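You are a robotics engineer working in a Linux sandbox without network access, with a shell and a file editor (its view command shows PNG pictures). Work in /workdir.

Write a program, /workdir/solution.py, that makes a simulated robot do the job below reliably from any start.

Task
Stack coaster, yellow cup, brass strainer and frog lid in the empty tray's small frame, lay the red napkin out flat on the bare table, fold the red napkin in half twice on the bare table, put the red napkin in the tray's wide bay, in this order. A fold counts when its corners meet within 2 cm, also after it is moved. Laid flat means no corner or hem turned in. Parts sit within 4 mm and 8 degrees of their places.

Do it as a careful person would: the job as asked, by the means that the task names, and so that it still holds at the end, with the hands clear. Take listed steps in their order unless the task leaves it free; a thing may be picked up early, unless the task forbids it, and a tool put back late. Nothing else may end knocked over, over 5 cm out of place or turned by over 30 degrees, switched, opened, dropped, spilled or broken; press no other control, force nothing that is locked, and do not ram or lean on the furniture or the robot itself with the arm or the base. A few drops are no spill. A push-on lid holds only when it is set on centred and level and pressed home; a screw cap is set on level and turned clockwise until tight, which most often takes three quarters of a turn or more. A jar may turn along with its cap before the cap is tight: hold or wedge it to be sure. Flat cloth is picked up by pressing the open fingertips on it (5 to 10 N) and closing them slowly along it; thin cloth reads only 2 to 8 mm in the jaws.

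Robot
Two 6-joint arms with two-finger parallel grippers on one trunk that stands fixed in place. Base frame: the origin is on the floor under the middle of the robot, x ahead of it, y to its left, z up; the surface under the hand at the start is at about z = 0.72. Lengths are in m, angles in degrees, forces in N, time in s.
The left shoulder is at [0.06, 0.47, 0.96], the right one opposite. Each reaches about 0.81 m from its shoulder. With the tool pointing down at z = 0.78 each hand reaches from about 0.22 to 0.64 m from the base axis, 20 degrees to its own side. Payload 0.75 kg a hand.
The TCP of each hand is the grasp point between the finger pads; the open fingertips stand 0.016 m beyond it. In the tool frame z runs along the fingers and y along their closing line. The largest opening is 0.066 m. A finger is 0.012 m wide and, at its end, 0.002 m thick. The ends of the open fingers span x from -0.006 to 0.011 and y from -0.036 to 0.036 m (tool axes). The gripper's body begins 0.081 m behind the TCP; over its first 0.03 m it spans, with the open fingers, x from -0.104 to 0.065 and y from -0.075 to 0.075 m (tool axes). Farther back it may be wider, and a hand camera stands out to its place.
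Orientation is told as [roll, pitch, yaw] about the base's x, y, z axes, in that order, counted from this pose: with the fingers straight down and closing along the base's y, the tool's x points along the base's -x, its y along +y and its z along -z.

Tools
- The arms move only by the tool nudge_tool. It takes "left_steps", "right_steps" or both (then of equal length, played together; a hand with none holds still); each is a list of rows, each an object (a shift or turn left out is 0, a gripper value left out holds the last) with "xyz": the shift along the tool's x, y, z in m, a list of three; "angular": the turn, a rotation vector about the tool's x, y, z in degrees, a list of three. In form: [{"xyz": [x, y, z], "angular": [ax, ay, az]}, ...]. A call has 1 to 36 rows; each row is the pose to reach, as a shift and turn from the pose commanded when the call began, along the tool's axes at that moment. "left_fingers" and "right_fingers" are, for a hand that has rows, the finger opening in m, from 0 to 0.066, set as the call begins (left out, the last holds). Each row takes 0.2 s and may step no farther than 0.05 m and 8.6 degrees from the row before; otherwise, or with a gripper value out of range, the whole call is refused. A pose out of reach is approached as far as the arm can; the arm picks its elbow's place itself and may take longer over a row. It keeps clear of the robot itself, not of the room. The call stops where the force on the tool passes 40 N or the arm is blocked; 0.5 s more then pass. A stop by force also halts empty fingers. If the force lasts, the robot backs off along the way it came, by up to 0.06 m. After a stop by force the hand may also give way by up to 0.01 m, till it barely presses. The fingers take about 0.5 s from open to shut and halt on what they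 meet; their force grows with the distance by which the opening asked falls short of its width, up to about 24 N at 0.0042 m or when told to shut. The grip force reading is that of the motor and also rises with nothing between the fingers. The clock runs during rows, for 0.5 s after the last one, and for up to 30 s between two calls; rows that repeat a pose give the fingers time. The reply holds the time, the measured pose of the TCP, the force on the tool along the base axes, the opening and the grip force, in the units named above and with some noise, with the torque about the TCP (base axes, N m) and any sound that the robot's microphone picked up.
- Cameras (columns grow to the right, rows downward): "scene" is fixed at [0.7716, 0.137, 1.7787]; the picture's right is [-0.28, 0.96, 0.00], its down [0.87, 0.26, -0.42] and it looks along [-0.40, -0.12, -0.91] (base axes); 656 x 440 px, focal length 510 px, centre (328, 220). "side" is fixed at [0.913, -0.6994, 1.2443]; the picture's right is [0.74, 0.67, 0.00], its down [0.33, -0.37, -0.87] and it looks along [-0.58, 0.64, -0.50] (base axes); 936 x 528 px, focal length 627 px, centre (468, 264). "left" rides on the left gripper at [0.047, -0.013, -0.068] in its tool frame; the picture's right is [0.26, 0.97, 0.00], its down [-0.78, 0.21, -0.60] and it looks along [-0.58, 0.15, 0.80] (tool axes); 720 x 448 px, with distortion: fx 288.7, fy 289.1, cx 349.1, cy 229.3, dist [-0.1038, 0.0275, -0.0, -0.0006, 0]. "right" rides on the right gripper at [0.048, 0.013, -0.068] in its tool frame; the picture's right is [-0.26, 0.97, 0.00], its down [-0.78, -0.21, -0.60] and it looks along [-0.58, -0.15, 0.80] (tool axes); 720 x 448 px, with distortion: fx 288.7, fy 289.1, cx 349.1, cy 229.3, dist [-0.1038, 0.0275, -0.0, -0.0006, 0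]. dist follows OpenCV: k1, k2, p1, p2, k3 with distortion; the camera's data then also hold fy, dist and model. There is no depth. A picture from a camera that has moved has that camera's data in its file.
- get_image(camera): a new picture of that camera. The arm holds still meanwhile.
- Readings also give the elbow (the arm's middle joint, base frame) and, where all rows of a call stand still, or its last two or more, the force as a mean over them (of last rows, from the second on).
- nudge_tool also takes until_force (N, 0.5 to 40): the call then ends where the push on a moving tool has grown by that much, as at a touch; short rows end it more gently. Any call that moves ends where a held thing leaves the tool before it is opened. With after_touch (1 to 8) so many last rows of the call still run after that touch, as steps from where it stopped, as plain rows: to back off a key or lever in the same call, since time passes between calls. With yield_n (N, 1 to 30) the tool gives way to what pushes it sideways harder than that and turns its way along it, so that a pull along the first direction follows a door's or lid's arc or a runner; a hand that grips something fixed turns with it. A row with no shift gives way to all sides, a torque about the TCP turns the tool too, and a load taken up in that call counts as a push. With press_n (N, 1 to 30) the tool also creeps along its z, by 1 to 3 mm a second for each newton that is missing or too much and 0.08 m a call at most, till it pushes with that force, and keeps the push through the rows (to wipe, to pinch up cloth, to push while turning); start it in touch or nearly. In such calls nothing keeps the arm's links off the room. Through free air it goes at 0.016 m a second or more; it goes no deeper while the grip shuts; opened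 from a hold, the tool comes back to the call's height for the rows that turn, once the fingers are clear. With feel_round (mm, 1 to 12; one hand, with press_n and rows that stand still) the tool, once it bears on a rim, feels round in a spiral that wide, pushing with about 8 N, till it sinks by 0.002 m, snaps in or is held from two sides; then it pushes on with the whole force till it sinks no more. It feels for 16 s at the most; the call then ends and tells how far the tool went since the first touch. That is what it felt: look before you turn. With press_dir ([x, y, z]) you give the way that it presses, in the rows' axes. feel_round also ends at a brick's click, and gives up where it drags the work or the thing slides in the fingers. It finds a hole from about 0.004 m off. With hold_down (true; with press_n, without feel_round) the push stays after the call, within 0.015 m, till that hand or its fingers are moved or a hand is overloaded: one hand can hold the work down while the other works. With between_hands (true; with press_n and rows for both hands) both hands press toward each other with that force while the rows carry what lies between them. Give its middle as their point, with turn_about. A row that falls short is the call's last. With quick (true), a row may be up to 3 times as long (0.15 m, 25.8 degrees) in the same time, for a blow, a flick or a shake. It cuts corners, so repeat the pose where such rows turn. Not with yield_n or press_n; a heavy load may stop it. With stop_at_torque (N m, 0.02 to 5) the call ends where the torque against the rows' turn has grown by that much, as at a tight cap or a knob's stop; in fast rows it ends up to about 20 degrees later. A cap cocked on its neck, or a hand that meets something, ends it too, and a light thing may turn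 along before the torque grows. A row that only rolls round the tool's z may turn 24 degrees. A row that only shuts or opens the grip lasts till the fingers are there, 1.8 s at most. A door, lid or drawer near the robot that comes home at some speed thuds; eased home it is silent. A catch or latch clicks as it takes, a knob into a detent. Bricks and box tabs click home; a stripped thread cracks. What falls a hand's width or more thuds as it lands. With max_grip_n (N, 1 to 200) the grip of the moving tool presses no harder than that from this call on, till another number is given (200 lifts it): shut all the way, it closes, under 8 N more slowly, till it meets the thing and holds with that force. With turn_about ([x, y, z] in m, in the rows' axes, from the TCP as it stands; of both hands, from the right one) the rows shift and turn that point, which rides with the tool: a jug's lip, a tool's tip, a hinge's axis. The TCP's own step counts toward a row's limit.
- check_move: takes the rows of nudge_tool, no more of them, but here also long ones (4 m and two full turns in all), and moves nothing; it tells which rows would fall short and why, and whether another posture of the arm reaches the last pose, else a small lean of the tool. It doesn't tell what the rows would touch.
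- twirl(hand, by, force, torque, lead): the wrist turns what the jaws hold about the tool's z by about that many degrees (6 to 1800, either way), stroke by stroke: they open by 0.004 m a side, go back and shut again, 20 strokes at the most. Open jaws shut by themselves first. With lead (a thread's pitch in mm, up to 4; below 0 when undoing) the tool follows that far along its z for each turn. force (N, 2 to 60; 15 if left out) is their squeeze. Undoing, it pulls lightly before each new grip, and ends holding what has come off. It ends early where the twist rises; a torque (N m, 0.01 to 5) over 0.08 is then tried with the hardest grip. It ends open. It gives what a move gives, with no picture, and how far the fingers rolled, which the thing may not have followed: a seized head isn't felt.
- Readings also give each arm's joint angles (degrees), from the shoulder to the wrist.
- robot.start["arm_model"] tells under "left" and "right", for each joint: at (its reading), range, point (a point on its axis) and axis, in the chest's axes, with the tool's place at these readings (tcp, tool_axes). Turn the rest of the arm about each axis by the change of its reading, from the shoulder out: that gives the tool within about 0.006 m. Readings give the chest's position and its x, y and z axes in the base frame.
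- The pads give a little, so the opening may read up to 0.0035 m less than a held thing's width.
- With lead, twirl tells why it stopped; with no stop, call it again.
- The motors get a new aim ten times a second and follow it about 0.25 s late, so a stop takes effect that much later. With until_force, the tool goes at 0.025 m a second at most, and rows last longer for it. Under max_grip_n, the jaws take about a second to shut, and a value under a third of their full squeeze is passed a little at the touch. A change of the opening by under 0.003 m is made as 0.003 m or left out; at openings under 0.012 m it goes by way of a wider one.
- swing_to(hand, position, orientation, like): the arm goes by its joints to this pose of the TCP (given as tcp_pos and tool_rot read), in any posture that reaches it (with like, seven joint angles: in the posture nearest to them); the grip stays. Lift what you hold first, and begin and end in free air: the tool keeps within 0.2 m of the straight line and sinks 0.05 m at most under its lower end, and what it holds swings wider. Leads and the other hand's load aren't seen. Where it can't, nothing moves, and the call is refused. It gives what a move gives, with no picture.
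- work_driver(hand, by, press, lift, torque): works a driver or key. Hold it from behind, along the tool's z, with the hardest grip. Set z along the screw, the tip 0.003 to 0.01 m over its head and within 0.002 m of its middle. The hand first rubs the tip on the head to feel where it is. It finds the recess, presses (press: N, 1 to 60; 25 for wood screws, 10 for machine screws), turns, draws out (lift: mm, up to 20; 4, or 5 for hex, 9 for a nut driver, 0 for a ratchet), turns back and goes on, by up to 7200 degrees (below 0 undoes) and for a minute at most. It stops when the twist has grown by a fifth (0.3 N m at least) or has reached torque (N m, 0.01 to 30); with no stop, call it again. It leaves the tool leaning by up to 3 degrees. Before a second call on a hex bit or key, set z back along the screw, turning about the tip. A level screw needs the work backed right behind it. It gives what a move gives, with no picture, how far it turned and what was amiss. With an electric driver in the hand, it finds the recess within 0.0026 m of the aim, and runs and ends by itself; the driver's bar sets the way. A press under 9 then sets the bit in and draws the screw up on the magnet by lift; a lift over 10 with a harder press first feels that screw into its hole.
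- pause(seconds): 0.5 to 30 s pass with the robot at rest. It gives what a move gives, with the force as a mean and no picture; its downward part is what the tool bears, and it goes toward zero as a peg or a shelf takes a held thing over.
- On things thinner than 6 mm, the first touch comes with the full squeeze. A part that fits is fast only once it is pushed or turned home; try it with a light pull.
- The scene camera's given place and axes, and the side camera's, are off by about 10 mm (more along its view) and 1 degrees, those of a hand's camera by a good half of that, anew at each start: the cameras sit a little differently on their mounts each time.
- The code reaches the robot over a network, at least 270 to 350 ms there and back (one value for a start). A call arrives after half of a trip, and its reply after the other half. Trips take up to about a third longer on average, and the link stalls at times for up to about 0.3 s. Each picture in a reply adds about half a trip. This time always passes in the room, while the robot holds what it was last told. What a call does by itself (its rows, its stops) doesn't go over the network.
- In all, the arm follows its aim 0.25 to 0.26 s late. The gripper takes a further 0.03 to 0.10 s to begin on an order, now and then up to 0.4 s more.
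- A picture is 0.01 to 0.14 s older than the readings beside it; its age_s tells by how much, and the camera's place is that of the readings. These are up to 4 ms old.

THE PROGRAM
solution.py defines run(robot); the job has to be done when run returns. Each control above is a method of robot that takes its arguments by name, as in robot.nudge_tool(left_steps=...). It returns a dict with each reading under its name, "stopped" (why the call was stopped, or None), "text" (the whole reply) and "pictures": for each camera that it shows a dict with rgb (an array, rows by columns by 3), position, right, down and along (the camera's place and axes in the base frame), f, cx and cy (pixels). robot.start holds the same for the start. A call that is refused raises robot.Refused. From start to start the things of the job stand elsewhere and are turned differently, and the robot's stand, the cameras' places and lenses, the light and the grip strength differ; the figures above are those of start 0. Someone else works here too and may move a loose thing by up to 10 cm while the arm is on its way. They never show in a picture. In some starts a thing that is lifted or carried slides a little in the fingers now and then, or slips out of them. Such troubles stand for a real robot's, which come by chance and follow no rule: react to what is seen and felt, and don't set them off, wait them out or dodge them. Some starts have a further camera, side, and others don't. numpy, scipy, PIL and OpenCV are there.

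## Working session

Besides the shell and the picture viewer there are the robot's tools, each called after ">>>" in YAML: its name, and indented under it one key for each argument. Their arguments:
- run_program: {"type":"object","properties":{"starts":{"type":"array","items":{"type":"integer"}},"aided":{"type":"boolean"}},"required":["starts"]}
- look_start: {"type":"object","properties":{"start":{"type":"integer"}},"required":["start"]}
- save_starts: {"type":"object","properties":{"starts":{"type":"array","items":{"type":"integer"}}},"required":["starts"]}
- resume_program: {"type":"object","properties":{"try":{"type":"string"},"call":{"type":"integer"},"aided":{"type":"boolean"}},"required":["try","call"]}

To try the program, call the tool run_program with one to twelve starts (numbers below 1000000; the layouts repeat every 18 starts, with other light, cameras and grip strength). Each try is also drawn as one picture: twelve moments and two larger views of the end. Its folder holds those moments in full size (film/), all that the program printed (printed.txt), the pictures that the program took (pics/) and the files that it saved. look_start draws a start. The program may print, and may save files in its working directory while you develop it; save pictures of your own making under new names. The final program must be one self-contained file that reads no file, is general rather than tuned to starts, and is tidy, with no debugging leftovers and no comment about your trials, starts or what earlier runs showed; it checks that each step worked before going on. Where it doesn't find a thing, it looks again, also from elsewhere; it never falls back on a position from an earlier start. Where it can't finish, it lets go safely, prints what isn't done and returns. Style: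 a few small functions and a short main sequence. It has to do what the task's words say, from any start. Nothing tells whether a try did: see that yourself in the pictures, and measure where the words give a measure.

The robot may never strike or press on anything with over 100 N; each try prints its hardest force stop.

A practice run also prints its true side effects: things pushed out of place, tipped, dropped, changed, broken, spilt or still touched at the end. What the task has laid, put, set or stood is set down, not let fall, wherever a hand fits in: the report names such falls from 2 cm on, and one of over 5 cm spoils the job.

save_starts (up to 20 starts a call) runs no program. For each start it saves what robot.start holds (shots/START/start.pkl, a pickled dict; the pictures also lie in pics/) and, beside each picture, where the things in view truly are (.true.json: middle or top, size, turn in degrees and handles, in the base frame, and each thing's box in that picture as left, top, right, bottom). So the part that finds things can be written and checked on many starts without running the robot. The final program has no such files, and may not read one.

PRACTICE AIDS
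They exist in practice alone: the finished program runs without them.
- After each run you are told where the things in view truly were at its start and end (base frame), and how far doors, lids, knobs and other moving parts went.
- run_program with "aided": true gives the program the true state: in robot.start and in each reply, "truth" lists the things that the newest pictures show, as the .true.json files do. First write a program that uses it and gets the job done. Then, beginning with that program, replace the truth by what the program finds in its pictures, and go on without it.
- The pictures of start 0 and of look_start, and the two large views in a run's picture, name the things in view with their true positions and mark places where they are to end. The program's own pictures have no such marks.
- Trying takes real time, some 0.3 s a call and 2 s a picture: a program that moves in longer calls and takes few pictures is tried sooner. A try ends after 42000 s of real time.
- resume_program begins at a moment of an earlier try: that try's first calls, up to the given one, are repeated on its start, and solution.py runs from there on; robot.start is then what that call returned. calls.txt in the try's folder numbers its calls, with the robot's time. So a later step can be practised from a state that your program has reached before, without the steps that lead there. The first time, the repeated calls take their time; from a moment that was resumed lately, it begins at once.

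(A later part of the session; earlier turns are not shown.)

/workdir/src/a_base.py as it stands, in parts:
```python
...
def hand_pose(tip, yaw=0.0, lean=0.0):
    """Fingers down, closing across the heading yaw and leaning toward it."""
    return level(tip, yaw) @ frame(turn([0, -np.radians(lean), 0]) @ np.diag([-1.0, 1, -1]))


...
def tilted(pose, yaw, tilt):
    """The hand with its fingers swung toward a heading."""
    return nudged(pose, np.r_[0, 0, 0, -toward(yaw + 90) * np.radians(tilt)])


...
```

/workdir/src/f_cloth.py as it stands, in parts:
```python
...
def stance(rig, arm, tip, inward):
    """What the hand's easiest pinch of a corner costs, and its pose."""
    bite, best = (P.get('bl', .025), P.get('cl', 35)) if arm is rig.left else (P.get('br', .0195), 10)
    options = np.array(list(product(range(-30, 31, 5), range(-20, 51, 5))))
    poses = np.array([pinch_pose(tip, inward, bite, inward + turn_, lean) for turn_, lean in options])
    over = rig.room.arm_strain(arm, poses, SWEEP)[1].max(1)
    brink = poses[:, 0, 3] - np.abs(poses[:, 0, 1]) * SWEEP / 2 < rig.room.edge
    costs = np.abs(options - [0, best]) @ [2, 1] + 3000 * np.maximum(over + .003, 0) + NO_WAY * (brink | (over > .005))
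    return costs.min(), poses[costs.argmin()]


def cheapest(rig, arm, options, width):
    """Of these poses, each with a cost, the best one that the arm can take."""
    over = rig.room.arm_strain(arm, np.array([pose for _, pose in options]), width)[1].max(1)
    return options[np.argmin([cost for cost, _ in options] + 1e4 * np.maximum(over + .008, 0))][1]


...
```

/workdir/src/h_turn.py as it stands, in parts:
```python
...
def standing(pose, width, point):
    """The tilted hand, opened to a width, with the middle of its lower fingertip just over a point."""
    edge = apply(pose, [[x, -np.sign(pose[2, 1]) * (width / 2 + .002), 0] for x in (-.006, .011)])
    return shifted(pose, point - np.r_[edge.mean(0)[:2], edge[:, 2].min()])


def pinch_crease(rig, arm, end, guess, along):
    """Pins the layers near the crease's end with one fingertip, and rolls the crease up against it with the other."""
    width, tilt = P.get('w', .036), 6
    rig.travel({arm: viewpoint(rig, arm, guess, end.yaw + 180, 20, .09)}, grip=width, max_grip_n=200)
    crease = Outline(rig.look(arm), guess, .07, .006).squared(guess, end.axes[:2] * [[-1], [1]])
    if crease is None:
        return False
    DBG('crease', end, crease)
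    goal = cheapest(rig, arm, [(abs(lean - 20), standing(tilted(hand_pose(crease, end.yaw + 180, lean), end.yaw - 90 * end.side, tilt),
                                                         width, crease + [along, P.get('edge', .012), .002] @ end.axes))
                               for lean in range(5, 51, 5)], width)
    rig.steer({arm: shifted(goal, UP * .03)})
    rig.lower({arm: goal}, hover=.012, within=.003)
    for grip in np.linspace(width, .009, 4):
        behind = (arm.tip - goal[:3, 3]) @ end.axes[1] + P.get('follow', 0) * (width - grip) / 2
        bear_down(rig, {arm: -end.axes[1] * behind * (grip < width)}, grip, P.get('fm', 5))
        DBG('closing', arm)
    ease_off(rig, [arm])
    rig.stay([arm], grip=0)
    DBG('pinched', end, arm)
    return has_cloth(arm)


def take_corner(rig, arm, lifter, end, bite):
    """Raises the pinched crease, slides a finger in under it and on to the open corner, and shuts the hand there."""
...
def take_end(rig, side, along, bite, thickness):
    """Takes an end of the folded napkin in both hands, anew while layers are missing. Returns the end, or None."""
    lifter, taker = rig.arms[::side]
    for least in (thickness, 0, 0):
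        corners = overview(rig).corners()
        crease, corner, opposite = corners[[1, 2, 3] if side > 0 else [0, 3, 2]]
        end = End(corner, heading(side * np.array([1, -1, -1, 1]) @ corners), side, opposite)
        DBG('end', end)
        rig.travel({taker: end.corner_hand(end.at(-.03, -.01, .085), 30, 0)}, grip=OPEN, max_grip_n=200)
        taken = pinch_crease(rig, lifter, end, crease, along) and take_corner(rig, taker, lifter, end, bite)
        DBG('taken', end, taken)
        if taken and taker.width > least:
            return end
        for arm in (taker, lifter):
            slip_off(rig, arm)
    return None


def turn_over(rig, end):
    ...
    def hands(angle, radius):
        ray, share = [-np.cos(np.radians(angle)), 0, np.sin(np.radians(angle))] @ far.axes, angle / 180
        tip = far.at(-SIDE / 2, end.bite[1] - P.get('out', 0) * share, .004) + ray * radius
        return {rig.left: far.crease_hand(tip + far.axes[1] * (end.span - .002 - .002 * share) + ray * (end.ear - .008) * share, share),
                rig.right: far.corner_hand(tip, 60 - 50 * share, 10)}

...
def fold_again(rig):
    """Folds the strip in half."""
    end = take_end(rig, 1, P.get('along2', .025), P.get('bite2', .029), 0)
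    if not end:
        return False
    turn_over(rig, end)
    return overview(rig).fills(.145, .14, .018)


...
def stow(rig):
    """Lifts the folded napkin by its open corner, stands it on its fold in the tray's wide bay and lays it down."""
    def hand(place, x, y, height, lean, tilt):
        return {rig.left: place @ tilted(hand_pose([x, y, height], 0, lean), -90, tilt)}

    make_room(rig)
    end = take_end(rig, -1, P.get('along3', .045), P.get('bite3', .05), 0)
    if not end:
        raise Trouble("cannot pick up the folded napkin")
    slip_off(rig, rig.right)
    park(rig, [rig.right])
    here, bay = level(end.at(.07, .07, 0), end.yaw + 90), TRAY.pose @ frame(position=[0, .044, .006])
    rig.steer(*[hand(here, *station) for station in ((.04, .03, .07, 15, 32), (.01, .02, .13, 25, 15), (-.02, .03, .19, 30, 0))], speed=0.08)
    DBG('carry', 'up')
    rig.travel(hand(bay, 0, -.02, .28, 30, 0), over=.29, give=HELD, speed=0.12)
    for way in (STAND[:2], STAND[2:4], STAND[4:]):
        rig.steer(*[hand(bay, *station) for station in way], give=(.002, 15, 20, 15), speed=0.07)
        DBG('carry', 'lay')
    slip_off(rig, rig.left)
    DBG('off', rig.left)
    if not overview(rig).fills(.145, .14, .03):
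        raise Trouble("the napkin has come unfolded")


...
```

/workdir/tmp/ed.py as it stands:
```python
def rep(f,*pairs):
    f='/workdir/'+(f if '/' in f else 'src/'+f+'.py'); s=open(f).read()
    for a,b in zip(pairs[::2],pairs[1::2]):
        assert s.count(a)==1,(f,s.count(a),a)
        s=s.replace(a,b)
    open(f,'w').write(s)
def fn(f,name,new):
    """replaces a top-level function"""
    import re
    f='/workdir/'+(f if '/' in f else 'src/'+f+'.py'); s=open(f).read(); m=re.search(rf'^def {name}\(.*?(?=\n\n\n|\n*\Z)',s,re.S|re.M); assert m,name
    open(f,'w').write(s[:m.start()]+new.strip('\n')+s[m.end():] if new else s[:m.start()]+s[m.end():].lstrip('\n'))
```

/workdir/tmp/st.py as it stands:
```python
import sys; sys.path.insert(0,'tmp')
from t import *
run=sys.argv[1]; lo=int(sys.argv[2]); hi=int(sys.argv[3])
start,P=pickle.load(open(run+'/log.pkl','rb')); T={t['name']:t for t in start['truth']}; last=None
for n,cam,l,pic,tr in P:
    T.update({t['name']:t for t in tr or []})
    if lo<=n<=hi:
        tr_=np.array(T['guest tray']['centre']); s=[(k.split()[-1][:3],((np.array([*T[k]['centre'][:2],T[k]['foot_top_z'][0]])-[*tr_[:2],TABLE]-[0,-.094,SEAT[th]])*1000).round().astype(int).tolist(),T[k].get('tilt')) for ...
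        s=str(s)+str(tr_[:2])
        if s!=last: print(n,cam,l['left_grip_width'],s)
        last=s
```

```bash
cd /workdir; cat src/b2_robot.py; wc src/*
```

```text
# ---------------------------------------------------------------- the robot

# How readily a hand yields, as Room.ease takes it.
FREE = (0.01, 15, 15, 15)    # empty, in the air
HELD = (0, 15, 20, 15)       # with cloth in its fingers
LEVEL = (0, 0, 15, 4)        # both fingertips at one height


class Arm:
    """Kinematics of one arm, with its lag and the errors that its readings do not show."""

    JOINTS = [0, 1, 3, 4, 5, 6]
    # Spread of the errors: joint zeros (radians), base shift, camera shift and turn.
    SPREAD = np.array([.012, .008, .008, .04, .04, .05] + [.006] * 3 + [.004] * 3 + [.008] * 3)
    # How far friction lets each joint trail its command.
    PLAY = np.radians([.15, .65, .42, .1, .12, .1])

    def __init__(self, side, start):
        model, chest = start["arm_model"][side], np.array(start["chest position"])
        self.side = side
        self.zero = np.radians(model["at"])[self.JOINTS]
        self.limits = np.radians(model["range"])[self.JOINTS]
        self.points = np.array(model["point"])[self.JOINTS] + chest
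        self.axes = unit(np.array(model["axis"])[self.JOINTS])
        tool = Rotation.from_matrix(np.array(model["tool_axes"]).T).as_matrix()
        self.tool = frame(tool, model["tcp"] + chest) @ frame(position=UP * TIP)
        self.shoulder = self.points[1]
        self.error, self.wood = np.zeros(len(self.SPREAD)), None
        self.floor = 0.0             # how high the fingertips seem to be when they touch the table
        self.note(start)
        self.play = np.zeros(6)
        self.take_stock()

    def note(self, reply):
        angles = Rotation.from_euler("xyz", reply[self.side + "_tool_rot"], degrees=True)
        tcp = frame(angles.as_matrix() @ np.diag([-1.0, 1, -1]), reply[self.side + "_tcp_pos"])
        self.read = tcp @ frame(position=UP * TIP)
        self.joints = self.solve(self.read, np.radians(reply[self.side + "_joint angles"])[self.JOINTS])[0]
        self.width = reply[self.side + "_grip_width"]

    def take_stock(self):
        """Counts what the hand has missed so far as done, so that the next move makes up for it."""
        self.sent = self.chain(self.joints + self.play)[0]

    def chain(self, joints):
        """The hand's pose, and a point and the axis of each joint."""
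        pose, points, axes = np.eye(4), [], []
        for point, axis, angle in zip(self.points, self.axes, joints - self.zero):
            points.append(apply(pose, point))
            axes.append(pose[:3, :3] @ axis)
            spin = turn(axis * angle)
            pose = pose @ frame(spin, point - spin @ point)
        return pose @ self.tool, np.array(points), np.array(axes)

    def solve(self, pose, joints):
        """Joint angles near the given ones for a pose, and how far they miss it."""
        for _ in range(25):
            now, points, axes = self.chain(joints)
            miss = np.concatenate(gap(now, pose))
            if norm(miss) < 2e-5:
                break
            slope = np.hstack([np.cross(axes, now[:3, 3] - points), axes]).T
            step = slope.T @ np.linalg.solve(slope @ slope.T + 1e-4 * np.eye(6), miss)
            joints = np.clip(joints + step / max(1, 2 * norm(step)), *self.limits.T)
        return joints, norm(miss)

    def posture(self, poses):
        """For a stack of hand poses: elbows, wrists, and the wrist's swing, bend and roll in degrees."""
        fingers = poses[:, :3, 2]
        wrist = poses[:, :3, 3] - 0.216 * fingers
        span = norm(wrist - self.shoulder)[:, None]
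        out = (wrist - self.shoulder) / span
        hinge = unit(np.cross(UP, out))
        along = (span ** 2 + 0.306 ** 2 - 0.3 ** 2) / (2 * span)
        elbow = self.shoulder + out * along + np.cross(out, hinge) * np.sqrt(np.maximum(0.306 ** 2 - along ** 2, 0))
        fore = unit(wrist - elbow)
        axis = unit(np.cross(fore, fingers))
        swing, roll, flat = (np.arctan2(dot(np.cross(a, b), about), dot(a, b)) for a, b, about in (
            (hinge, axis, fore), (axis, poses[:, :3, 1], fingers), (hinge, poses[:, :3, 1], fingers)))
        bend = np.arccos(np.clip(dot(fore, fingers), -1, 1))
        return elbow, wrist, np.degrees([swing, bend, flat + wrap(roll - flat, 2 * np.pi)]).T

    def halfway(self, a, b):
        """A pose between two, on the way round that the wrist can roll."""
        outward = np.array([heading(pose[:3, 3] - self.shoulder) for pose in (a, b)])
        first, last = outward + wrap([heading(pose[:3, 1]) - 90 for pose in (a, b)] - outward)
        half = np.r_[0, 0, 0, UP * np.radians(last - first) / 2]
        return between(nudged(a, half), nudged(b, -half), 0.5)

    def true_pose(self, joints, error):
        return shifted(self.chain(joints + error[:6])[0], error[6:9])

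    @property
    def pose(self):
        return self.true_pose(self.joints, self.error)

    @property
    def tip(self):
        return self.pose[:3, 3]

    def pressing(self, force):
        """The options that make a call press straight down."""
        return {"press_n": force, "press_dir": (-self.pose[2, :3]).tolist()}

    def outline(self):
        """Centres and radii of balls that cover the whole arm."""
        elbow, wrist, _ = self.posture(self.pose[None])
        links = np.vstack([np.linspace(wrist[0], elbow[0], 12), np.linspace(elbow[0], self.shoulder, 10)])
        hand = Room.BALLS[:, :3] + np.outer(Room.BALLS[:, 4], [0, self.width / 2, 0])
        tips = [(0, side * self.width / 2, -back) for side in (-1, 1) for back in (.005, .017, .042)]
        return (np.vstack([apply(self.pose, np.vstack([hand, tips])), links]),
                np.r_[Room.BALLS[:, 3], [.005, .007, .012] * 2, [.03] * 12, [.045] * 10])

    def lead(self, poses):
        """Commands that take the hand truly through the poses, each with the joints' share of play."""
        joints, anchor, play, last, out = self.joints, self.joints, self.play, self.sent, []
        for pose in poses:
            joints = self.solve(shifted(pose, -self.error[6:9]), joints + self.error[:6])[0] - self.error[:6]
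            moved = np.abs(joints - anchor) > 0.001
            play = np.where(moved, self.PLAY * np.sign(joints - anchor), play)
            anchor = np.where(moved, joints, anchor)
            command = self.chain(anchor + play)[0]
            shift, spin = gap(last, command)
            last = between(last, command, 1 / max(1, norm(shift) / 0.046, norm(spin) / 0.11))
            out.append((last, play))
        return out

    def row(self, command):
        """The step from the last command to this one, as nudge_tool takes it."""
        step = frame(position=UP * TIP) @ np.linalg.inv(self.sent) @ command @ frame(position=-UP * TIP)
        return {"xyz": step[:3, 3].tolist(),
                "angular": Rotation.from_matrix(step[:3, :3]).as_rotvec(degrees=True).tolist()}


class Rig:
    """Both arms and the cameras."""

    def __init__(self, robot):
        self.robot = robot
        self.left, self.right = Arm("left", robot.start), Arm("right", robot.start)
        self.arms = (self.left, self.right)
        self.room, self.stand = Room(), Stand()
        self.slipped = False         # whether the last call ended with a part slipping out of the fingers

    def look(self, arm=None):
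        """A new picture from a hand's camera, or else from the scene camera."""
        mount = arm or self.stand
        picture = self.robot.get_image(camera=mount.side)["pictures"][mount.side]
        return View(picture, mount, [other for other in self.arms if other is not arm])

    def strain(self, stations):
        """By how much both hands would pass their limits at these stations, all in all."""
        poses = {arm: np.array([station[arm] for station in stations]) for arm in self.arms}
        return norm(self.room.strain(poses, {arm: arm.width for arm in self.arms}, self.arms).max(0))

    def ease(self, stations, give, grip=None):
        """The stations, changed so as to keep clear and in reach, and the worst strain that is left."""
        eased, change, worst = [], None, 0.0
        widths = {arm: arm.width if grip is None or arm not in stations[0] else grip for arm in self.arms}
        for goals in stations:
            poses, change, strain = self.room.ease(now(self.arms) | goals, widths, {arm: give for arm in goals}, change)
            eased.append(poses)
            worst = max(worst, strain)
        return eased, worst

    def steer(self, *stations, give=HELD, **options):
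        """A move on which the hands turn aside as far as they must, and pass by a station that stops them."""
        way = fill([now(stations[0]), *stations], 0.04, 12)
        way, strain = self.ease(way, give, options.get("grip"))
        if strain > Room.MARGIN:
            raise Trouble("no clear way for the arms")
        for attempt in range(3):
            if (through := self.move(*way, **options)) or self.slipped:
                return through
            reached = np.argmin([sum(norm(arm.tip - goal[:3, 3]) for arm, goal in goals.items()) for goals in way])
            way = way[reached + 2:] or way[-1:]
        return False

    def travel(self, goals, over=0.13, give=FREE, speed=0.17, **options):
        """Takes the hands up to a height over the table, across and down to their goals."""
        def raised(pose):
            return shifted(pose, UP * max(0, TABLE + over - pose[2, 3]))

        first, last = ({arm: raised(poses[arm]) for arm in goals} for poses in (now(goals), goals))
        halfway = {arm: arm.halfway(first[arm], last[arm]) for arm in goals}
        return self.steer(first, halfway, last, goals, give=give, speed=speed, **options)

    def move(self, *stations, speed=0.14, grip=None, free=True, **options):
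        """Takes the hands through stations, each a pose for every moving arm. True unless stopped.

        What a free move misses, the next one makes up for; not so where a touch may hold it back.
        """
        arms = list(stations[0])
        dense = fill([now(arms), *stations], 0.2 * speed, 5.0)
        plans = {arm: arm.lead([station[arm] for station in dense]) for arm in arms}
        for first in range(0, len(dense), 27):
            part = {arm: plan[first:first + 27] for arm, plan in plans.items()}
            if not self.send({arm: [arm.row(pose) for pose, _ in plan] for arm, plan in part.items()}, grip, options):
                return False
            for arm, plan in part.items():
                arm.sent, arm.play = plan[-1]
        for arm in arms:
            if free:
                arm.take_stock()
        return True

    def send(self, rows, grip, options):
        call = dict(options)
        for arm in rows:
            call[arm.side + "_steps"] = rows[arm]
            if grip is not None:
                call[arm.side + "_fingers"] = float(grip)
        try:
            reply = self.robot.nudge_tool(**call)
        except self.robot.Refused as refusal:
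            raise Trouble(f"a move was refused ({refusal})")
        self.slipped = "left the tool" in (reply["stopped"] or "") and any(arm.width > .04 for arm in rows)
        short = bool(reply["stopped"]) or "out of reach" in reply["text"]
        for arm in self.arms:
            arm.note(reply)
            if reply["stopped"] or (arm in rows and (short or "press_n" in options)):
                arm.take_stock()
        return not short

    def lower(self, goals, hover=0.005, within=0.0012, point=(0, 0, 0)):
        """Stops over the goals to correct what a point of the hand misses, then goes down. False if held up."""
        def off(arm):
            return norm(apply(arm.pose - goals[arm], point)[:2]) > within

        if not self.move(lifted(goals, hover), speed=0.045):
            return False
        for _ in range(4):
            if arms := list(filter(off, goals)):
                self.move({arm: shifted(goals[arm], UP * (arm.tip[2] - goals[arm][2, 3] - .0005)) for arm in arms})
        return self.move(goals, speed=0.02, free=False) and all(arm.tip[2] < goals[arm][2, 3] + .004 for arm in goals)

    def stay(self, arms, rows=1, grip=None, **options):
        self.send({arm: [{"xyz": [0, 0, 0]}] * rows for arm in arms}, grip, options)
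        for arm in arms:
            arm.take_stock()

    def press(self, arm, force, rows, grip=None, **options):
        self.stay([arm], rows, grip, **arm.pressing(force), **options)


def now(arms):
    return {arm: arm.pose for arm in arms}


def lifted(poses, height):
    return {arm: shifted(pose, UP * height) for arm, pose in poses.items()}


def fill(stations, shift, spin):
    """The stations after the first, with more between them so that no step exceeds shift or spin."""
    dense = []
    for last, goals in zip(stations, stations[1:]):
        gaps = [gap(last[arm], goals[arm]) for arm in goals]
        count = max(1, int(np.ceil(max(max(norm(s) / shift, np.degrees(norm(r)) / spin) for s, r in gaps))))
        dense += [{arm: between(last[arm], goals[arm], (k + 1) / count) for arm in goals} for k in range(count)]
    return dense
  109   412  3109 src/a_base.py
   91   719  5255 src/b1_room.py
  263  1608 13076 src/b2_robot.py
  286  1915 15279 src/c_vision.py
  176  1018  7748 src/d_survey.py
  208  1336 10155 src/e_stack.py
  172  1122  8851 src/f_cloth.py
  158  1081  8264 src/g_lay.py
  198  1264  9364 src/h_fold.py
  224  1445 10947 src/h_turn.py
   29   105  1050 src/i_main.py
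 1914 12025 93098 total
```

```bash
cd /workdir; cat tmp/st8.py; python3 tmp/st8.py 223 2>&1 | cut -c1-230 | tail -60; cat dev/hooks.py | head -80
```

```text
import re,glob,sys
rows=[]
for d in sorted(glob.glob('runs/2*')):
    n=int(d[5:8])
    if n<int(sys.argv[1]): continue
    L=[l[3:].strip().replace(', ',',') for l in open(d+'/dev.txt') if l.startswith('RES')]
    P=eval(L[0][2:]); v=' '.join(f'{k[:2]}{k[-1]}{str(x).lstrip("0")}' for k,x in P.items() if k not in('lay','pics'))
    side=0;row=None
    for l in L:
        w=l.split()
        if w[0]=='end': side=w[1]; row=[side,v,d[14:]]; rows.append(row)
        if row is None: continue
        if w[0]=='crease': cr=eval(w[1])
        if w[0]=='pinched': t=eval(w[4]); row+=[f'w{float(w[1])*1e4:.0f}',str([t[0]-cr[0],t[1]-cr[1],t[2]]).replace(' ',''),'mv'+str([m[1] for m in eval(w[6])]).replace(' ','')]
        if w[0]=='taken': row+=[w[1][0],'%.0f/%.0f'%tuple(x*1e4 for x in eval(w[2])),w[3]]
        if w[0] in('STRAIN','Trouble'): row+=[l[:50]]
last=None
for r in sorted(rows,key=lambda r:r[:3]):
    if r[:2]!=last: print('--',*r[:2]); last=r[:2]
    print(*r[2:])
267 w23 [36,-9,7] mv[-4,-3,-4,16] T 20/23 [[-23,38,-17],[-27,34,-18],[-26,1,-6],[-31,-2,-8]]
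267 w78 [30,-3,5] mv[15,15,16,17] T 20/78 [[-17,41,-18],[-21,37,-19],[-23,5,-4],[-33,1,-20]] Trouble the napkin has come unfolded
269 w20 [39,-9,5] mv[4,4,4,8] T 28/20 [[-43,11,0],[-49,-1,-14],[-41,-3,1],[-38,-15,2]]
-- -1 f118 ri2.009
268 w26 [37,-5,4] mv[5,4,9,22] T 23/26 [[-27,29,-5],[-35,5,-16],[-31,6,-23],[-29,1,-26]]
270 w23 [33,-14,9] mv[-1,0,0,4] T 25/23 [[-34,5,-9],[-43,0,-14],[-42,0,-18],[-38,-11,-17]]
274 w23 [33,-11,9] mv[-1,8,4,10] T 30/23 [[-35,-1,-10],[-42,-6,-16],[-21,-4,-20],[-20,-7,-14]]
-- -1 w11.036 grs(0.88, 0.7, 0.45) pus(0.7, 0.3, 0) fmm3
271 w39 [31,-11,5] mv[-1,0,-2,17] T 19/19 [[-29,38,-11],[-26,26,4],[-14,0,-20],[-19,0,-8]]
271 w75 [30,-9,5] mv[1,3,2,9] T 22/24 [[-33,5,-4],[-23,-4,14],[-9,-1,-23],[-2,-2,2]]
272 w24 [33,-10,4] mv[3,2,3,7] T 24/24 [[-32,2,-7],[-31,-1,-27],[-28,-1,-25],[-27,-6,-30]]
273 w23 [31,-9,4] mv[4,4,9,15] T 28/23 [[-31,5,-10],[-35,2,-15],[-30,-2,-11],[-30,-6,-3]]
-- -1 w11.04 ri2.009 fmm3
264 w20 [30,-9,7] mv[3,3,0,10] T 26/20 [[-35,6,-12],[-38,8,-20],[-34,-1,-12],[-34,-7,-6]]
265 w13 [35,-6,9] mv[3,5,8,17] T 20/13 [[-20,36,-15],[-23,35,-27],[-9,30,-20],[-36,3,-19]]
265 w22 [33,-7,11] mv[3,3,-1,7] T 25/22 [[-36,4,-23],[-35,1,-38],[-33,0,-30],[-34,-3,-25]]
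-- -1 ww.026 ede.008 fow.9 bi2.037 slt.016
278 w25 [36,-14,6] mv[0,0,0,1] T 28/25 [[-29,3,-12],[-33,4,-17],[-23,1,-32],[-28,-5,-29]]
282 w0 [36,-16,5] mv[-8,-9,0,-6] F 659/0 [[-6,11,77],[-11,14,75],[11,9,74],[-3,5,78]]
282 w0 [33,-15,8] mv[-5,-6,-3,-3] F 657/0 [[-4,12,77],[-10,15,76],[13,9,75],[-3,5,79]]
282 w0 [38,-16,8] mv[-4,-5,-4,-1] F 659/0 [[-1,12,75],[-7,14,73],[16,9,72],[1,6,76]] Trouble cannot pick up the folded napkin
-- -1 ww.03 ede.009 fow.6 slt.016
281 w25 [41,-13,8] mv[1,0,-1,0] T 25/25 [[-35,1,-18],[-39,0,-27],[-38,0,-29],[-34,-2,-23]]
284 w35 [35,-12,8] mv[2,3,10,15] T 29/23 [[-19,5,-37],[-14,1,-56],[-8,0,-29],[-31,2,-29]]
-- 1 bi2.037
285 w21 [24,-11,6] mv[1,-1] T 21/18 [[-19,6,-30],[-22,3,-30]]
286 w14 [16,-7,15] mv[2,2] T 14/17 [[-30,7,-20],[-23,-1,-34]]
288 w18 [17,-7,8] mv[5,3] T 18/19 [[-26,6,-32],[-28,-4,-33]]
-- 1 ede.018 fow.9
276 w17 [18,-20,12] mv[-2,-5] T 14/17 [[-36,7,-4],[-38,-11,-14]]
283 w14 [23,-20,10] mv[-11,-13] T 14/20 [[-25,-2,-14],[-30,-8,-18]]
287 w18 [16,-22,10] mv[-8,-7] T 18/18 [[-31,8,-17],[-36,2,-22]]
-- 1 f113 rie fmm3
266 w44 [21,-4,7] mv[10,6] T 20/22 [[-22,9,-45],[-27,-9,-17]]
267 w23 [22,-9,3] mv[16,3] T 20/20 [[-13,2,-10],[-29,-5,-24]]
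269 w16 [19,-9,6] mv[6,5] T 16/20 [[-30,7,-17],[-31,-4,-24]]
-- 1 f118 ri2.009
268 w20 [18,-8,7] mv[2,2] T 20/20 [[-28,6,-31],[-30,1,-39]] STRAIN 5.4 ['hd-37 t40>-40','hd0 t44>76']
270 w18 [14,-11,12] mv[3,2] T 16/18 [[-24,7,-25],[-27,0,-26]]
274 w20 [15,-10,7] mv[12,4] T 20/20 [[-20,5,-25],[-22,-4,-28]]
-- 1 w11.036 grs(0.88, 0.7, 0.45) pus(0.7, 0.3, 0) fmm3
271 w77 [18,-10,5] mv[4,3] T 20/20 [[-2,2,-34],[-21,14,-18]]
272 w20 [20,-12,5] mv[13,12] T 16/20 [[-25,6,-21],[-19,0,-32]]
273 w18 [18,-9,3] mv[13,4] T 18/18 [[-26,3,-29],[-28,-6,-27]]
-- 1 w11.04 ri2.009 fmm3
264 w23 [17,-8,8] mv[16,11] T 20/20 [[-24,6,-19],[-25,1,-24]]
265 w20 [15,-8,10] mv[5,3] T 20/18 [[-27,1,-5],[-27,-4,-15]]
275 w16 [18,-11,7] mv[0,0] T 16/18 [[-23,5,-30],[-20,2,-30]] STRAIN 9.4 ['hd-37 t42>-36','hd0 t44>76'] Trouble no clear way for the arms
-- 1 ww.026 ede.008 fow.9 bi2.037 slt.016
278 w15 [15,-15,6] mv[-2,-4] T 15/19 [[-15,6,-38],[-19,-3,-42]]
279 w0 [12,-10,55] mv[0,0] F 0/661 [[-12,-5,83],[-7,-16,79]]
279 w0 [15,-13,54] mv[0,0] F 0/661 [[-11,-3,83],[-5,-14,80]]
279 w0 [12,-11,56] mv[0,0] F 0/661 [[-11,-4,84],[-6,-15,80]] Trouble F2
282 w21 [16,-19,7] mv[-7,-9] T 21/21 [[-18,6,-23],[-21,6,-27]]
-- 1 ww.03 ede.009 fow.6 slt.016
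280 w0 [18,-13,31] mv[0,0] F 0/658 [[2,-7,78],[12,-19,78]]
280 w0 [17,-10,29] mv[2,0] F 0/658 [[3,-10,75],[11,-21,76]]
280 w0 [18,-13,23] mv[-1,0] F 0/661 [[-7,-3,81],[1,-15,82]] Trouble F2
281 w19 [17,-16,10] mv[-3,-6] T 19/21 [[-24,6,-20],[-25,5,-19]]
284 w23 [22,-10,13] mv[7,5] T 23/20 [[-7,3,-1],[-22,-14,-17]]
# ---- dev hooks
import sys, re, pickle, os, time, builtins, traceback
np.set_printoptions(precision=4,suppress=True,linewidth=200)
T0=time.time(); LOGF=open('dev.txt','w')
def log(*a):
    print(*a,file=LOGF); LOGF.flush()
class Spy:
    def __init__(s,robot):
        s.r=robot; s.start=robot.start; s.Refused=robot.Refused; s.n=0; s.T={}; s.last=robot.start; s.see(robot.start); s.pics=[]
    def see(s,r):
        for t in r.get('truth',[]) or []: s.T[t['name']]=t
    def nudge_tool(s,**k):
        s.n+=1; r=s.r.nudge_tool(**k); s.see(r); s.last=r
        hs=[h for h in ('left','right') if h+'_steps' in k]
        log(f"#{s.n} t={r['t']} rt={time.time()-T0:.0f}",len(k[hs[0]+'_steps']),{a:b for a,b in k.items() if 'steps' not in a},*[f"{h[0]}:{r[h+'_tcp_pos']}{r[h+'_tool_rot']} F{r[h+'_force']} w{r[h+'_grip_width']}" for h in hs],r['stopped'] or '',[l for l in r['text'].split('\n') if not re.match(r't:|(left|right)_(tcp_pos|tool_rot|force|torque|grip_width|grip_force|joint angles|elbow):|chest |stops so|\w+ joints allow',l)] or '')
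        return r
    def get_image(s,**k):
        s.n+=1; r=s.r.get_image(**k); s.see(r); log(f'#{s.n} pic',k)
        s.pics.append((s.n,k['camera'],{a:b for a,b in s.last.items() if a not in('pictures','arm_model')},{a:b for a,b in r['pictures'][k['camera']].items() if a!='rgb'},r.get('truth')))
        return r
    def __getattr__(s,a):
        def f(**k):
            s.n+=1; r=getattr(s.r,a)(**k); log(f'#{s.n}',a,r['text'][:300] if a=='check_move' else ''); return r
        return f
def load_cal(rig,run):
    for arm in rig.arms:
        p=pickle.load(open(f'/workdir/{run}/p2_{arm.side}.pkl','rb'))[0]
        arm.error=np.r_[p[:6],p[18:21],p[6:12]]
        arm.error[4]+=p[16]*0.0
def nap(R,*cams):
    for c in cams or ['scene']: R.get_image(camera=c)
    t=R.T['red napkin']; log('NAP',t['own_corners'],t['lies_open'],t['top_z']); return np.array(t['own_corners'])
JL=[]
_move=Rig.move
def _spy_move(self,*st,**k):
    pre={a:(a.joints.copy(),a.play.copy()) for a in st[0]}; ok=_move(self,*st,**k)
    for a,g in st[-1].items():
        log('   miss',a.side[0],((a.tip-g[:3,3])*1000).round(1))
    return ok
Rig.move=_spy_move
def devrig(robot,run='runs/003_start0',start=0):
    R=Spy(robot)
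    if 'arm_model' not in R.start:
        log('no arm model'); R.start=dict(R.start); R.start['arm_model']=pickle.load(open(f'/workdir/shots/{start}/start.pkl','rb'))['arm_model']
    rig=Rig(R)
    if run: load_cal(rig,run)
    import glob,json
    T={t['name']:t for f in glob.glob(f'/workdir/shots/{start}/pics/*.true.json') for t in json.load(open(f))['things']}
    t=np.array(T['guest tray']['centre']); d=T['bamboo dish']; room=rig.room
    room.put('tray',t,[.095,.14,.008]); room.put('stack',[t[0],t[1]-.0915,.775],[.026,.026,.055])
    room.put('dish',d['centre'],[.086,.086,.011],d['yaw']); room.put('crate',[t[0]+.115+.2,t[1]+.04+.2,.875],[.2,.2,.155])
    return R,rig
def diag(c,i):
    d=unit(unit((c[i-1]-c[i])*[1,1,0])+unit((c[(i+1)%4]-c[i])*[1,1,0])); return d
def sides(c): return (norm((c-np.roll(c,-1,0))[:,:2])*1000).round(), (norm((c-np.roll(c,2,0))[:2,:2])*1000).round()
def hview(R,arm): return View(R.get_image(camera=arm.side)['pictures'][arm.side],arm)
def redpts(v,h=.002):
    t=v.tints-v.mount.wood; m=((t[...,0]-t[...,1]>.3)&(v.rgb[...,0]>50)&(t[...,1]<.05)).astype(np.uint8); m=cv2.morphologyEx(m,cv2.MORPH_OPEN,np.ones((3,3)))
    cs=cv2.findContours(m,cv2.RETR_EXTERNAL,cv2.CHAIN_APPROX_NONE)[0]
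    return v.ground(max(cs,key=cv2.contourArea)[:,0],h)
def popq():
    L=open('/workdir/dev/q.txt').read().strip().split('\n'); open('/workdir/dev/q.txt','w').write('\n'.join(L[1:])+'\n'); log('RES Q',L[0]); return eval(L[0])
EDGE=.011; FLOOR={'left':.0005,'right':.005}
def cpose(p,yaw,lean):
    g=hand_pose(np.zeros(3),yaw,lean); return shifted(g,np.array(p)-apply(g,[EDGE,0,0]))
def spose(a,corner,yaw,lean,bite,z=0):
    for le in np.arange(lean,61,2.):
        inn=min(.017,.003/np.tan(np.radians(max(le,1))))
        g=cpose(at_height(np.array([corner[0],corner[1],0])+toward(yaw)*(bite-inn),FLOOR[a.side]+z),yaw,le)
        if norm(apply(g,[0,0,-.216])-a.shoulder)<.572: return g
    log('RES FAR',a.side,corner,yaw,z); return g
def up(G,z): return {a:shifted(g,UP*z) for a,g in G.items()}
def dsweep(R,rig,G,w=.05,press=6,pic=False,**k):
    rig.move(up(G,.06),up(G,.02),grip=w); rig.move(up(G,-.001),speed=.05,free=False)
    for a,g in G.items():
        d0=(a.tip-g[:3,3])*1000
        rig.press(a,press,3); d1=(a.tip-g[:3,3])*1000
        if pic: R.get_image(camera=a.side)
        rig.press(a,press,2,0)
        log('RES sweep',a.side,d0.round(),d1.round(),((a.tip-g[:3,3])*1000).round(),'w',a.width)
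```

```bash
cd /workdir; python3 tmp/st8.py 220 2>&1 | cut -c1-170 | awk '/^-- 1/{exit} {print}' | head -48
```

```text
-- -1 
186 w29 [32,-10,5] mv[2,2,4,14] T 27/26 [[-27,7,-11],[-30,5,-21],[-31,4,-20],[-30,-7,-12]]
235 w84 [37,-11,3] mv[4,-1,13,7] F 0/22 [[13,-16,44],[-24,31,-11],[28,51,-22],[63,-1,-15]]
235 w84 [31,-7,3] mv[0,0,-3,26] F 0/25 [[3,-16,36],[-29,34,-22],[7,51,-31],[104,28,-40]]
235 w17 [37,-6,2] mv[0,1,2,8] T 17/17 [[15,-13,45],[-29,34,-10],[-18,1,-11],[95,47,-11]] Trouble the napkin has come unfolded
237 w18 [35,-7,3] mv[8,8,8,7] T 29/18 [[-20,8,-11],[-21,8,-19],[-61,20,0],[-88,3,15]] Trouble the napkin has come unfolded
239 w47 [30,-10,3] mv[4,5,4,5] T 26/18 [[-18,14,-16],[-20,14,-24],[-78,11,11],[-88,6,18]]
240 w74 [27,-13,4] mv[3,4,4,6] T 58/16 [[-20,14,-13],[-21,16,-23],[-77,27,2],[-91,9,19]]
245 w19 [35,-10,5] mv[8,5,5,10] T 26/19 [[-33,7,-7],[-37,6,-20],[-40,7,-29],[-39,-2,-30]]
-- -1 bi2.037
285 w16 [38,-9,5] mv[0,-1,-3,8] T 18/16 [[-30,38,-20],[-34,36,-27],[-39,14,-25],[-30,1,-39]] Trouble the napkin has come unfolded
286 w24 [38,-9,4] mv[5,7,7,7] T 24/24 [[-40,10,-27],[-41,6,-42],[-38,5,-37],[-35,-6,-35]]
288 w27 [37,-9,5] mv[2,2,-1,2] T 26/27 [[-29,5,-21],[-32,3,-34],[-22,4,-44],[-28,-6,-37]]
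-- -1 ede.018 fow.9
276 w17 [43,-20,10] mv[-8,-8,-5,-4] T 31/17 [[-37,11,-22],[-42,4,-32],[-24,-23,32],[-24,-14,42]]
283 w0 [41,-8,5] mv[-7,-6,-7,3] F 655/0 [[4,5,85],[-2,11,78],[0,10,75],[1,7,75]]
283 w23 [41,-20,8] mv[-15,-15,-16,-16] T 23/23 [[-35,16,-21],[-42,10,-33],[-39,0,-32],[-37,-4,-30]]
287 w18 [35,-22,10] mv[-7,-8,-8,-7] T 28/18 [[-32,10,-19],[-35,9,-28],[-44,21,-2],[-42,24,14]]
-- -1 f113 rie fmm3
258 w23 [35,-12,3] mv[2,3,1,11] T 25/23 [[-37,13,-4],[-42,3,-12],[-38,-1,-12],[-36,-3,-9]]
266 w32 [32,-11,4] mv[3,2,3,4] T 28/28 [[-30,13,-4],[-34,2,-15],[-31,4,-24],[-28,-9,-17]]
267 w23 [36,-9,7] mv[-4,-3,-4,16] T 20/23 [[-23,38,-17],[-27,34,-18],[-26,1,-6],[-31,-2,-8]]
267 w78 [30,-3,5] mv[15,15,16,17] T 20/78 [[-17,41,-18],[-21,37,-19],[-23,5,-4],[-33,1,-20]] Trouble the napkin has come unfolded
269 w20 [39,-9,5] mv[4,4,4,8] T 28/20 [[-43,11,0],[-49,-1,-14],[-41,-3,1],[-38,-15,2]]
-- -1 f118 ri2.009
256 w25 [31,-11,8] mv[3,4,9,8] T 25/25 [[-35,9,-8],[-39,7,-24],[-38,5,-20],[-31,0,-22]]
260 w22 [37,-10,3] mv[5,5,3,10] T 22/22 [[-29,25,4],[-37,6,-6],[-34,0,-18],[-31,-9,-14]]
260 w15 [36,-8,6] mv[4,3,5,12] T 19/15 [[-27,15,9],[-30,20,0],[-15,27,-3],[-22,2,-14]] Trouble the napkin has come unfolded
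263 w22 [30,-14,7] mv[2,3,3,9] T 22/22 [[-36,7,-16],[-39,10,-28],[-35,7,-28],[-36,-2,-27]]
263 w19 [27,-10,11] mv[-1,-1,-2,17] T 19/19 [[-28,26,0],[-29,32,-9],[-38,16,-15],[-10,-1,-39]] Trouble the napkin has come unfolded
268 w26 [37,-5,4] mv[5,4,9,22] T 23/26 [[-27,29,-5],[-35,5,-16],[-31,6,-23],[-29,1,-26]]
270 w23 [33,-14,9] mv[-1,0,0,4] T 25/23 [[-34,5,-9],[-43,0,-14],[-42,0,-18],[-38,-11,-17]]
274 w23 [33,-11,9] mv[-1,8,4,10] T 30/23 [[-35,-1,-10],[-42,-6,-16],[-21,-4,-20],[-20,-7,-14]]
-- -1 pus(1, 0.5, 0.3)
238 w0 [30,-8,4] mv[0,0,0,12] F 660/0 [[14,9,78],[14,18,73],[2,13,75],[8,7,71]]
238 w20 [30,-13,4] mv[4,2,8,9] T 27/20 [[-32,3,-14],[-32,0,-27],[-26,-3,-31],[-26,-8,-29]]
242 w86 [35,-7,2] mv[8,8,7,13] T 30/18 [[-63,-7,15],[-69,9,3],[-42,4,-5],[-22,-6,-26]]
243 w43 [31,-12,3] mv[-1,-2,2,10] F 660/0 [[22,-7,87],[-5,5,77],[19,-67,108],[38,-76,114]]
243 w24 [33,-12,3] mv[4,6,10,15] T 19/14 [[-11,26,-2],[-37,34,-17],[-40,-31,12],[3,-32,48]] Trouble the napkin has come unfolded
248 w23 [31,-9,4] mv[6,6,6,13] T 27/23 [[-32,5,-16],[-34,2,-30],[-35,5,-10],[-35,-6,-16]]
-- -1 w11.036 grs(0.88, 0.7, 0.45) pus(0.7, 0.3, 0) fmm3
252 w63 [35,-8,3] mv[9,10,10,11] T 23/23 [[-26,27,-1],[-36,0,-5],[-32,1,-19],[-30,-1,-18]]
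255 w27 [34,-10,5] mv[4,5,6,26] T 27/20 [[-27,15,-12],[-34,0,-23],[-28,-1,-24],[-13,-5,-36]]
262 w61 [32,-9,2] mv[4,4,10,14] T 16/24 [[11,50,-13],[-24,41,-14],[3,-2,18],[18,-23,50]]
262 w74 [36,-8,1] mv[5,5,12,12] F 0/24 [[12,54,-14],[-22,44,-15],[15,-9,7],[25,-16,50]]
262 w56 [33,-11,5] mv[5,7,15,10] T 18/30 [[17,55,-22],[-28,4,-40],[21,-10,-21],[21,-22,51]] Trouble the napkin has come unfolded
271 w39 [31,-11,5] mv[-1,0,-2,17] T 19/19 [[-29,38,-11],[-26,26,4],[-14,0,-20],[-19,0,-8]]
271 w75 [30,-9,5] mv[1,3,2,9] T 22/24 [[-33,5,-4],[-23,-4,14],[-9,-1,-23],[-2,-2,2]]
```

```bash
cd /workdir/tmp; cat > e1.py <<'EOF'
from ed import *
rep('f_cloth',"P.get('br', .0195)","P.get('br', .0185)")
rep('h_turn',"P.get('bite2', .029)","P.get('bite2', .037)","P.get('follow', 0)","P.get('follow', .3)","P.get('out', 0)","P.get('out', .002)",
'''    goal = cheapest(rig, arm, [(abs(lean - 20), standing(tilted(hand_pose(crease, end.yaw + 180, lean), end.yaw - 90 * end.side, tilt),
                                                         width, crease + [along, P.get('edge', .012), .002] @ end.axes))
                               for lean in range(5, 51, 5)], width)
''','''
    def hand(lean, short):
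        pose = tilted(hand_pose(crease, end.yaw + 180, lean), end.yaw - 90 * end.side, tilt)
        return standing(pose, width, crease + [along + short, P.get('edge', .012), .002] @ end.axes)

    goal = cheapest(rig, arm, [(abs(lean - 20) + 1500 * short, hand(lean, short))
                               for lean in range(5, 56, 5) for short in np.arange(0, .041, .005)], width)
    end.short = max((goal[:3, 3] - crease) @ end.axes[0] - along, 0)
''',
"+ ray * (end.ear - .008) * share, share)","+ ray * ((end.ear - .008) * share - end.short), share)",
"    for least in (thickness, 0, 0):","    for least in (thickness, thickness, 0, 0):",
"pinch_crease(rig, lifter, end, crease, along) and take_corner(","pinch_crease(rig, lifter, end, crease, along) and lifter.width > least and take_corner(",
"if taken and taker.width > least:","if taken and taker.width > 1.1 * least:",
"P.get('bite3', .05), 0)","P.get('bite3', .05), .00185)")
EOF
python3 e1.py; cd ..; cat dev/pt.py dev/st.py | head -70; cat tmp/dry4.py | head -40
```

```text
def pointing(tip,h,slope,roll): return hand_pose(tip,h,90-slope)@frame(turn(UP*np.radians(roll)))
def shovel(low,h,slope,roll,w=OPEN):
    return pointing(np.array(low)+(toward(h)*np.sin(np.radians(slope))+UP*np.cos(np.radians(slope)))*(w/2+.002),h,slope,roll)
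def lowtip(a): return min([apply(a.pose,[0,s*(a.width/2+.002),0]) for s in (1,-1)],key=lambda q:q[2])
def inhand(a,p): return mm((p-a.tip)@a.pose[:3,:3])
def jj(a): return np.degrees(a.joints[3:]).round().astype(int).tolist()
def scoop(R,rig,a,edge,h,slope,roll,Q,idx):
    """edge: point on the hem where the finger goes in"""
    F=lambda d,z,w=OPEN:{a:shovel(edge+toward(h)*d+UP*z,h,slope,roll,w)}; back=Q.get('back',.012); c0=tc(False); z=Q.get('zc',-.002)
    rel=lambda:((lowtip(a)-edge)@level([0,0,0],h)[:3,:3]*1000).round(1).tolist(); L=[]
    rig.move(F(-back,.03),speed=.06); rig.move(F(-back,.012),speed=.04); rig.move(F(-back,z),speed=.02,free=False); L.append(rel())
    for d in Q.get('ds',(.008,.024)):
        rig.move(F(d,z),speed=Q.get('speed',.03),free=False); R.get_image(camera=a.side); L.append((rel(),mm((tc(False)-c0)[idx])))
    rig.stay([a],grip=0,max_grip_n=200); c=tc(); log('RES scoop',a.side[0],*L); log('RES   w',a.width,'tip',loc(a.tip-edge,h),'moved',mm((c-c0)[idx]),'in',[inhand(a,p) for p in c[idx]],jj(a))
# ---- states and cloth logging
def skey(r): return f"/workdir/states/{r['t']:.1f}_{r['left_joint angles'][0]:.0f}_{r['right_joint angles'][1]:.0f}.pkl"
def save(rig,tag,**extra):
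    R=SPY[0]; rig.send({a:[{"xyz":[0,0,0]}] for a in rig.arms},None,{}); M=(*rig.arms,rig.stand)
    pickle.dump(dict(err=[a.error for a in M],poses=[th.pose for th in THINGS],boxes=rig.room.boxes,edge=rig.room.edge,woods=[a.wood for a in M],model=R.start['arm_model'],n=R.n,tag=tag,extra=extra,floor=[a.floor for a in rig.arms],play=[a.play for a in rig.arms],sent=[a.sent for a in rig.arms]),open(skey(R.last),'wb'))
    log('RES state',tag,R.n)
def begin(robot,force=None):
    R=Spy(robot); SPY.append(R)
    if R.start['t']<1: return R,Rig(R),None,{}
    import glob
    key=lambda f:np.array([float(x) for x in f.split('/')[-1][:-4].split('_')])
    fs=sorted(glob.glob('/workdir/states/*.pkl'),key=lambda f:np.abs(key(f)-key(skey(R.start))).sum())
    if force: fs=glob.glob(f'/workdir/states/{force}*.pkl')
    log('state file',fs[0],skey(R.start))
    S=pickle.load(open(fs[0],'rb')); R.start=dict(R.start); R.start['arm_model']=S['model']; rig=Rig(R); R.n=S['n']
    for a,e,w in zip((*rig.arms,rig.stand),S['err'],S['woods']): a.error,a.wood=e,w
    for th,p in zip(THINGS,S['poses']): th.put(p)
    for a,p,s in zip(rig.arms,S.get('play',[]),S.get('sent',[])):
        if not force: a.play,a.sent=p,s
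    for a,f in zip(rig.arms,S.get('floor',[])): a.floor=f
    rig.room.boxes,rig.room.edge=S['boxes'],S['edge']
    return R,rig,S['tag'],S['extra']
HAS={}
def tc(pic=True):
    """true corners in the model's frame"""
    R=SPY[0]
    if pic:
        if HAS.get('side',True):
            try: R.get_image(camera='side')
            except Exception: HAS['side']=False; R.n-=0
        if not HAS.get('side',True): R.get_image(camera='scene')
    if 'red napkin' not in R.T: return np.zeros((4,3))
    g=(TRAY.place-tfoot(TRAY))*[1,1,0]
    return np.array(R.T['red napkin']['own_corners'])+np.nan_to_num(g)
def tn(): t=SPY[0].T.get('red napkin',{}); return t.get('lies_open'),t.get('top_z')
def sloc(st,v): v=np.asarray(v); return mm([v@st.along,v@st.across,v[2]])
def nearest(c,p): return int(np.argmin(norm((c-p)[:,:2])))
def wide(c): return int(max(norm(a-b) for a in c for b in c)*1000)
TOPS=[]
def top(view,mid,h=.003,r=.16):
    x,y=np.meshgrid(np.arange(r,-r,-r/150),np.arange(r,-r,-r/150),indexing='ij'); pts=np.dstack([x+mid[0],y+mid[1],0*x+TABLE+h])
    im=sample(view.rgb,view.project(pts)).copy(); TOPS.append(im); cv2.imwrite(f'top{len(TOPS):02d}.png',im[...,::-1])
import sys,os; sys.path.insert(0,'tmp')
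import lib
from dry import *
def show(P):
    z=P[:3,2]; return f'hd{heading(P[:3,1])-90:.0f} t{np.degrees(np.arccos(min(1,-z[2]))):.0f}>{heading(z):.0f}'
C={}
class FO:
    def __init__(s,*a): pass
    def tip_near(s,p,w,**k): return Corner(at_height(p,0),8,90) if w>.05 else Corner(p,0,90)
lib.Outline=FO; OUT=[]
def dbg(n,*a):
    if n in('pulled','pressed','release'): OUT.append(n[:4]+' '+C['r'].stat()+' '+show((a[0] if n!='pulled' else C['r'].right).pose))
lib.DBG=dbg
for n in map(int,sys.argv[1:] or range(18)):
    r=C['r']=Dry(n); OUT.clear()
    for p in PARTS: p.put(seat(p)); mark(r.room,p)
    try:
        park(r); r.reset(); s=lay_site(r.room); OUT.append(str(s[:2].round(3)))
        OUT.append(str(lay_by(r,[Corner(s+[.015,.015,0],20,90),Corner(s+[.155,-.085,0],108,90)],s)))
    except Trouble as e: OUT.append(str(e)+r.stat())
    print(n,' | '.join(OUT))
```

```bash
cd /workdir; cat tmp/dry3.py; grep -h "RES end" runs/224_start279/dev.txt runs/224_start280/dev.txt runs/223_start275/dev.txt| cut -c1-100; grep -h "RES  down" runs/224_start279/dev.txt runs/224_start280/dev.txt | cut -c1-60; grep -h "RES  taken" runs/223_start275/dev.txt runs/223_start268/dev.txt
```

```text
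import sys,os; sys.path.insert(0,'tmp')
import lib
from dry import *
class FO:
    def __init__(s,*a): pass
    def squared(s,p,w): return at_height(p,0)
def show(P):
    z=P[:3,2]; return f'hd{heading(P[:3,1])-90:.0f} t{np.degrees(np.arccos(min(1,-z[2]))):.0f}>{heading(z):.0f}'
CUR={}; OUT=[]
def dbg(n,*a):
    if n in('pinched','slide','far','carry'): OUT.append((a[0] if n=='carry' else n)[:3]+' '+CUR['r'].stat()+(str([show(x.pose) for x in CUR['r'].arms]) if os.environ.get('S') else ' '+show(a[1].pose) if n=='pinched' or n=='slide' and not OUT[-1].startswith('sli') else ''))
class FV:
    clear=np.ones((9,9)); project=lambda s,p:[1,1]
Dry.look=lambda s,a=None:FV()
lib.ear_length=lambda v:.03; lib.Outline=FO; lib.DBG=dbg
def rect(x0,x1,y0,y1): return np.array([[x0,y1,TABLE],[x0,y0,TABLE],[x1,y0,TABLE],[x1,y1,TABLE]])
lib.P.update(eval(os.environ.get('P','{}')))
for n in map(int,sys.argv[1:] or range(18)):
    r=CUR['r']=Dry(n); OUT.clear()
    for p in PARTS: p.put(seat(p)); mark(r.room,p)
    try:
        park(r); r.reset(); e=min(draw_ends(r),key=lambda t:t[0])[1]; c=rect(e[0],e[0]+.138,e[1]-.138,e[1]+.138); OUT.append(str(e[:2]))
        class O: corners=lambda:c
        lib.overview=lambda *a:O
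        end=take_end(r,1,.025,.028,0); turn_over(r,end); OUT.append('off '+r.stat()); y=r.right.tip[1]-.008; park(r); OUT.append('\n    y%.3f'%y); r.reset()
        y=min(y,TRAY.place[1]-.285)
        class O:
            corners=lambda:rect(e[0],e[0]+.138,y-.138,y); fills=lambda *a:True
        lib.overview=lambda *a:O; stow(r); OUT.append('off '+r.stat())
    except Trouble as e: OUT.append(str(e)+r.stat())
    print(n,' | '.join(o if os.environ.get('S') else __import__('re').sub(r' \d+/-?\d+/\d+','',o) for o in OUT))
RES end 1 [417, -215] 86 [[270, -4, 1], [283, -10, 6], [7, -13, 3], [-4, -8, 1]]
RES end 1 [417, -215] 86 [[270, -4, 1], [283, -10, 6], [7, -13, 3], [-4, -8, 1]]
RES end 1 [417, -215] 86 [[270, -4, 1], [283, -10, 6], [7, -13, 3], [-4, -8, 1]]
RES end 1 [420, -205] 89 [[269, 1, 5], [277, -4, 11], [1, -2, 8], [-9, 8, 1]]
RES end 1 [420, -205] 89 [[269, -1, 5], [277, -6, 11], [1, -2, 7], [-9, 8, 1]]
RES end 1 [411, -213] 88 [[276, -4, 5], [284, -9, 11], [7, -9, 8], [-2, -1, 1]]
RES end 1 [428, -68] 83 [[252, 28, 2], [267, -9, 3], [2, -1, 5], [-2, 4, 5]]
RES  down [ 0.317 -0.078] [[7, 12], [5, 11]] [251] ['hd-90 t
RES  down [ 0.305 -0.07 ] [[4, 8], [10, 9]] [248] ['hd-94 t3
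RES  taken True [0.0016, 0.0018] [[-23, 5, -30], [-20, 2, -30]] [32, 23, 84, 35]
RES  taken True [0.002, 0.002] [[-28, 6, -31], [-30, 1, -39]] [36, 25, 101, 35]
RES  taken True [0.0023, 0.0026] [[-27, 29, -5], [-35, 5, -16], [-31, 6, -23], [-29, 1, -26]] [43, 29, 95, 41]
```

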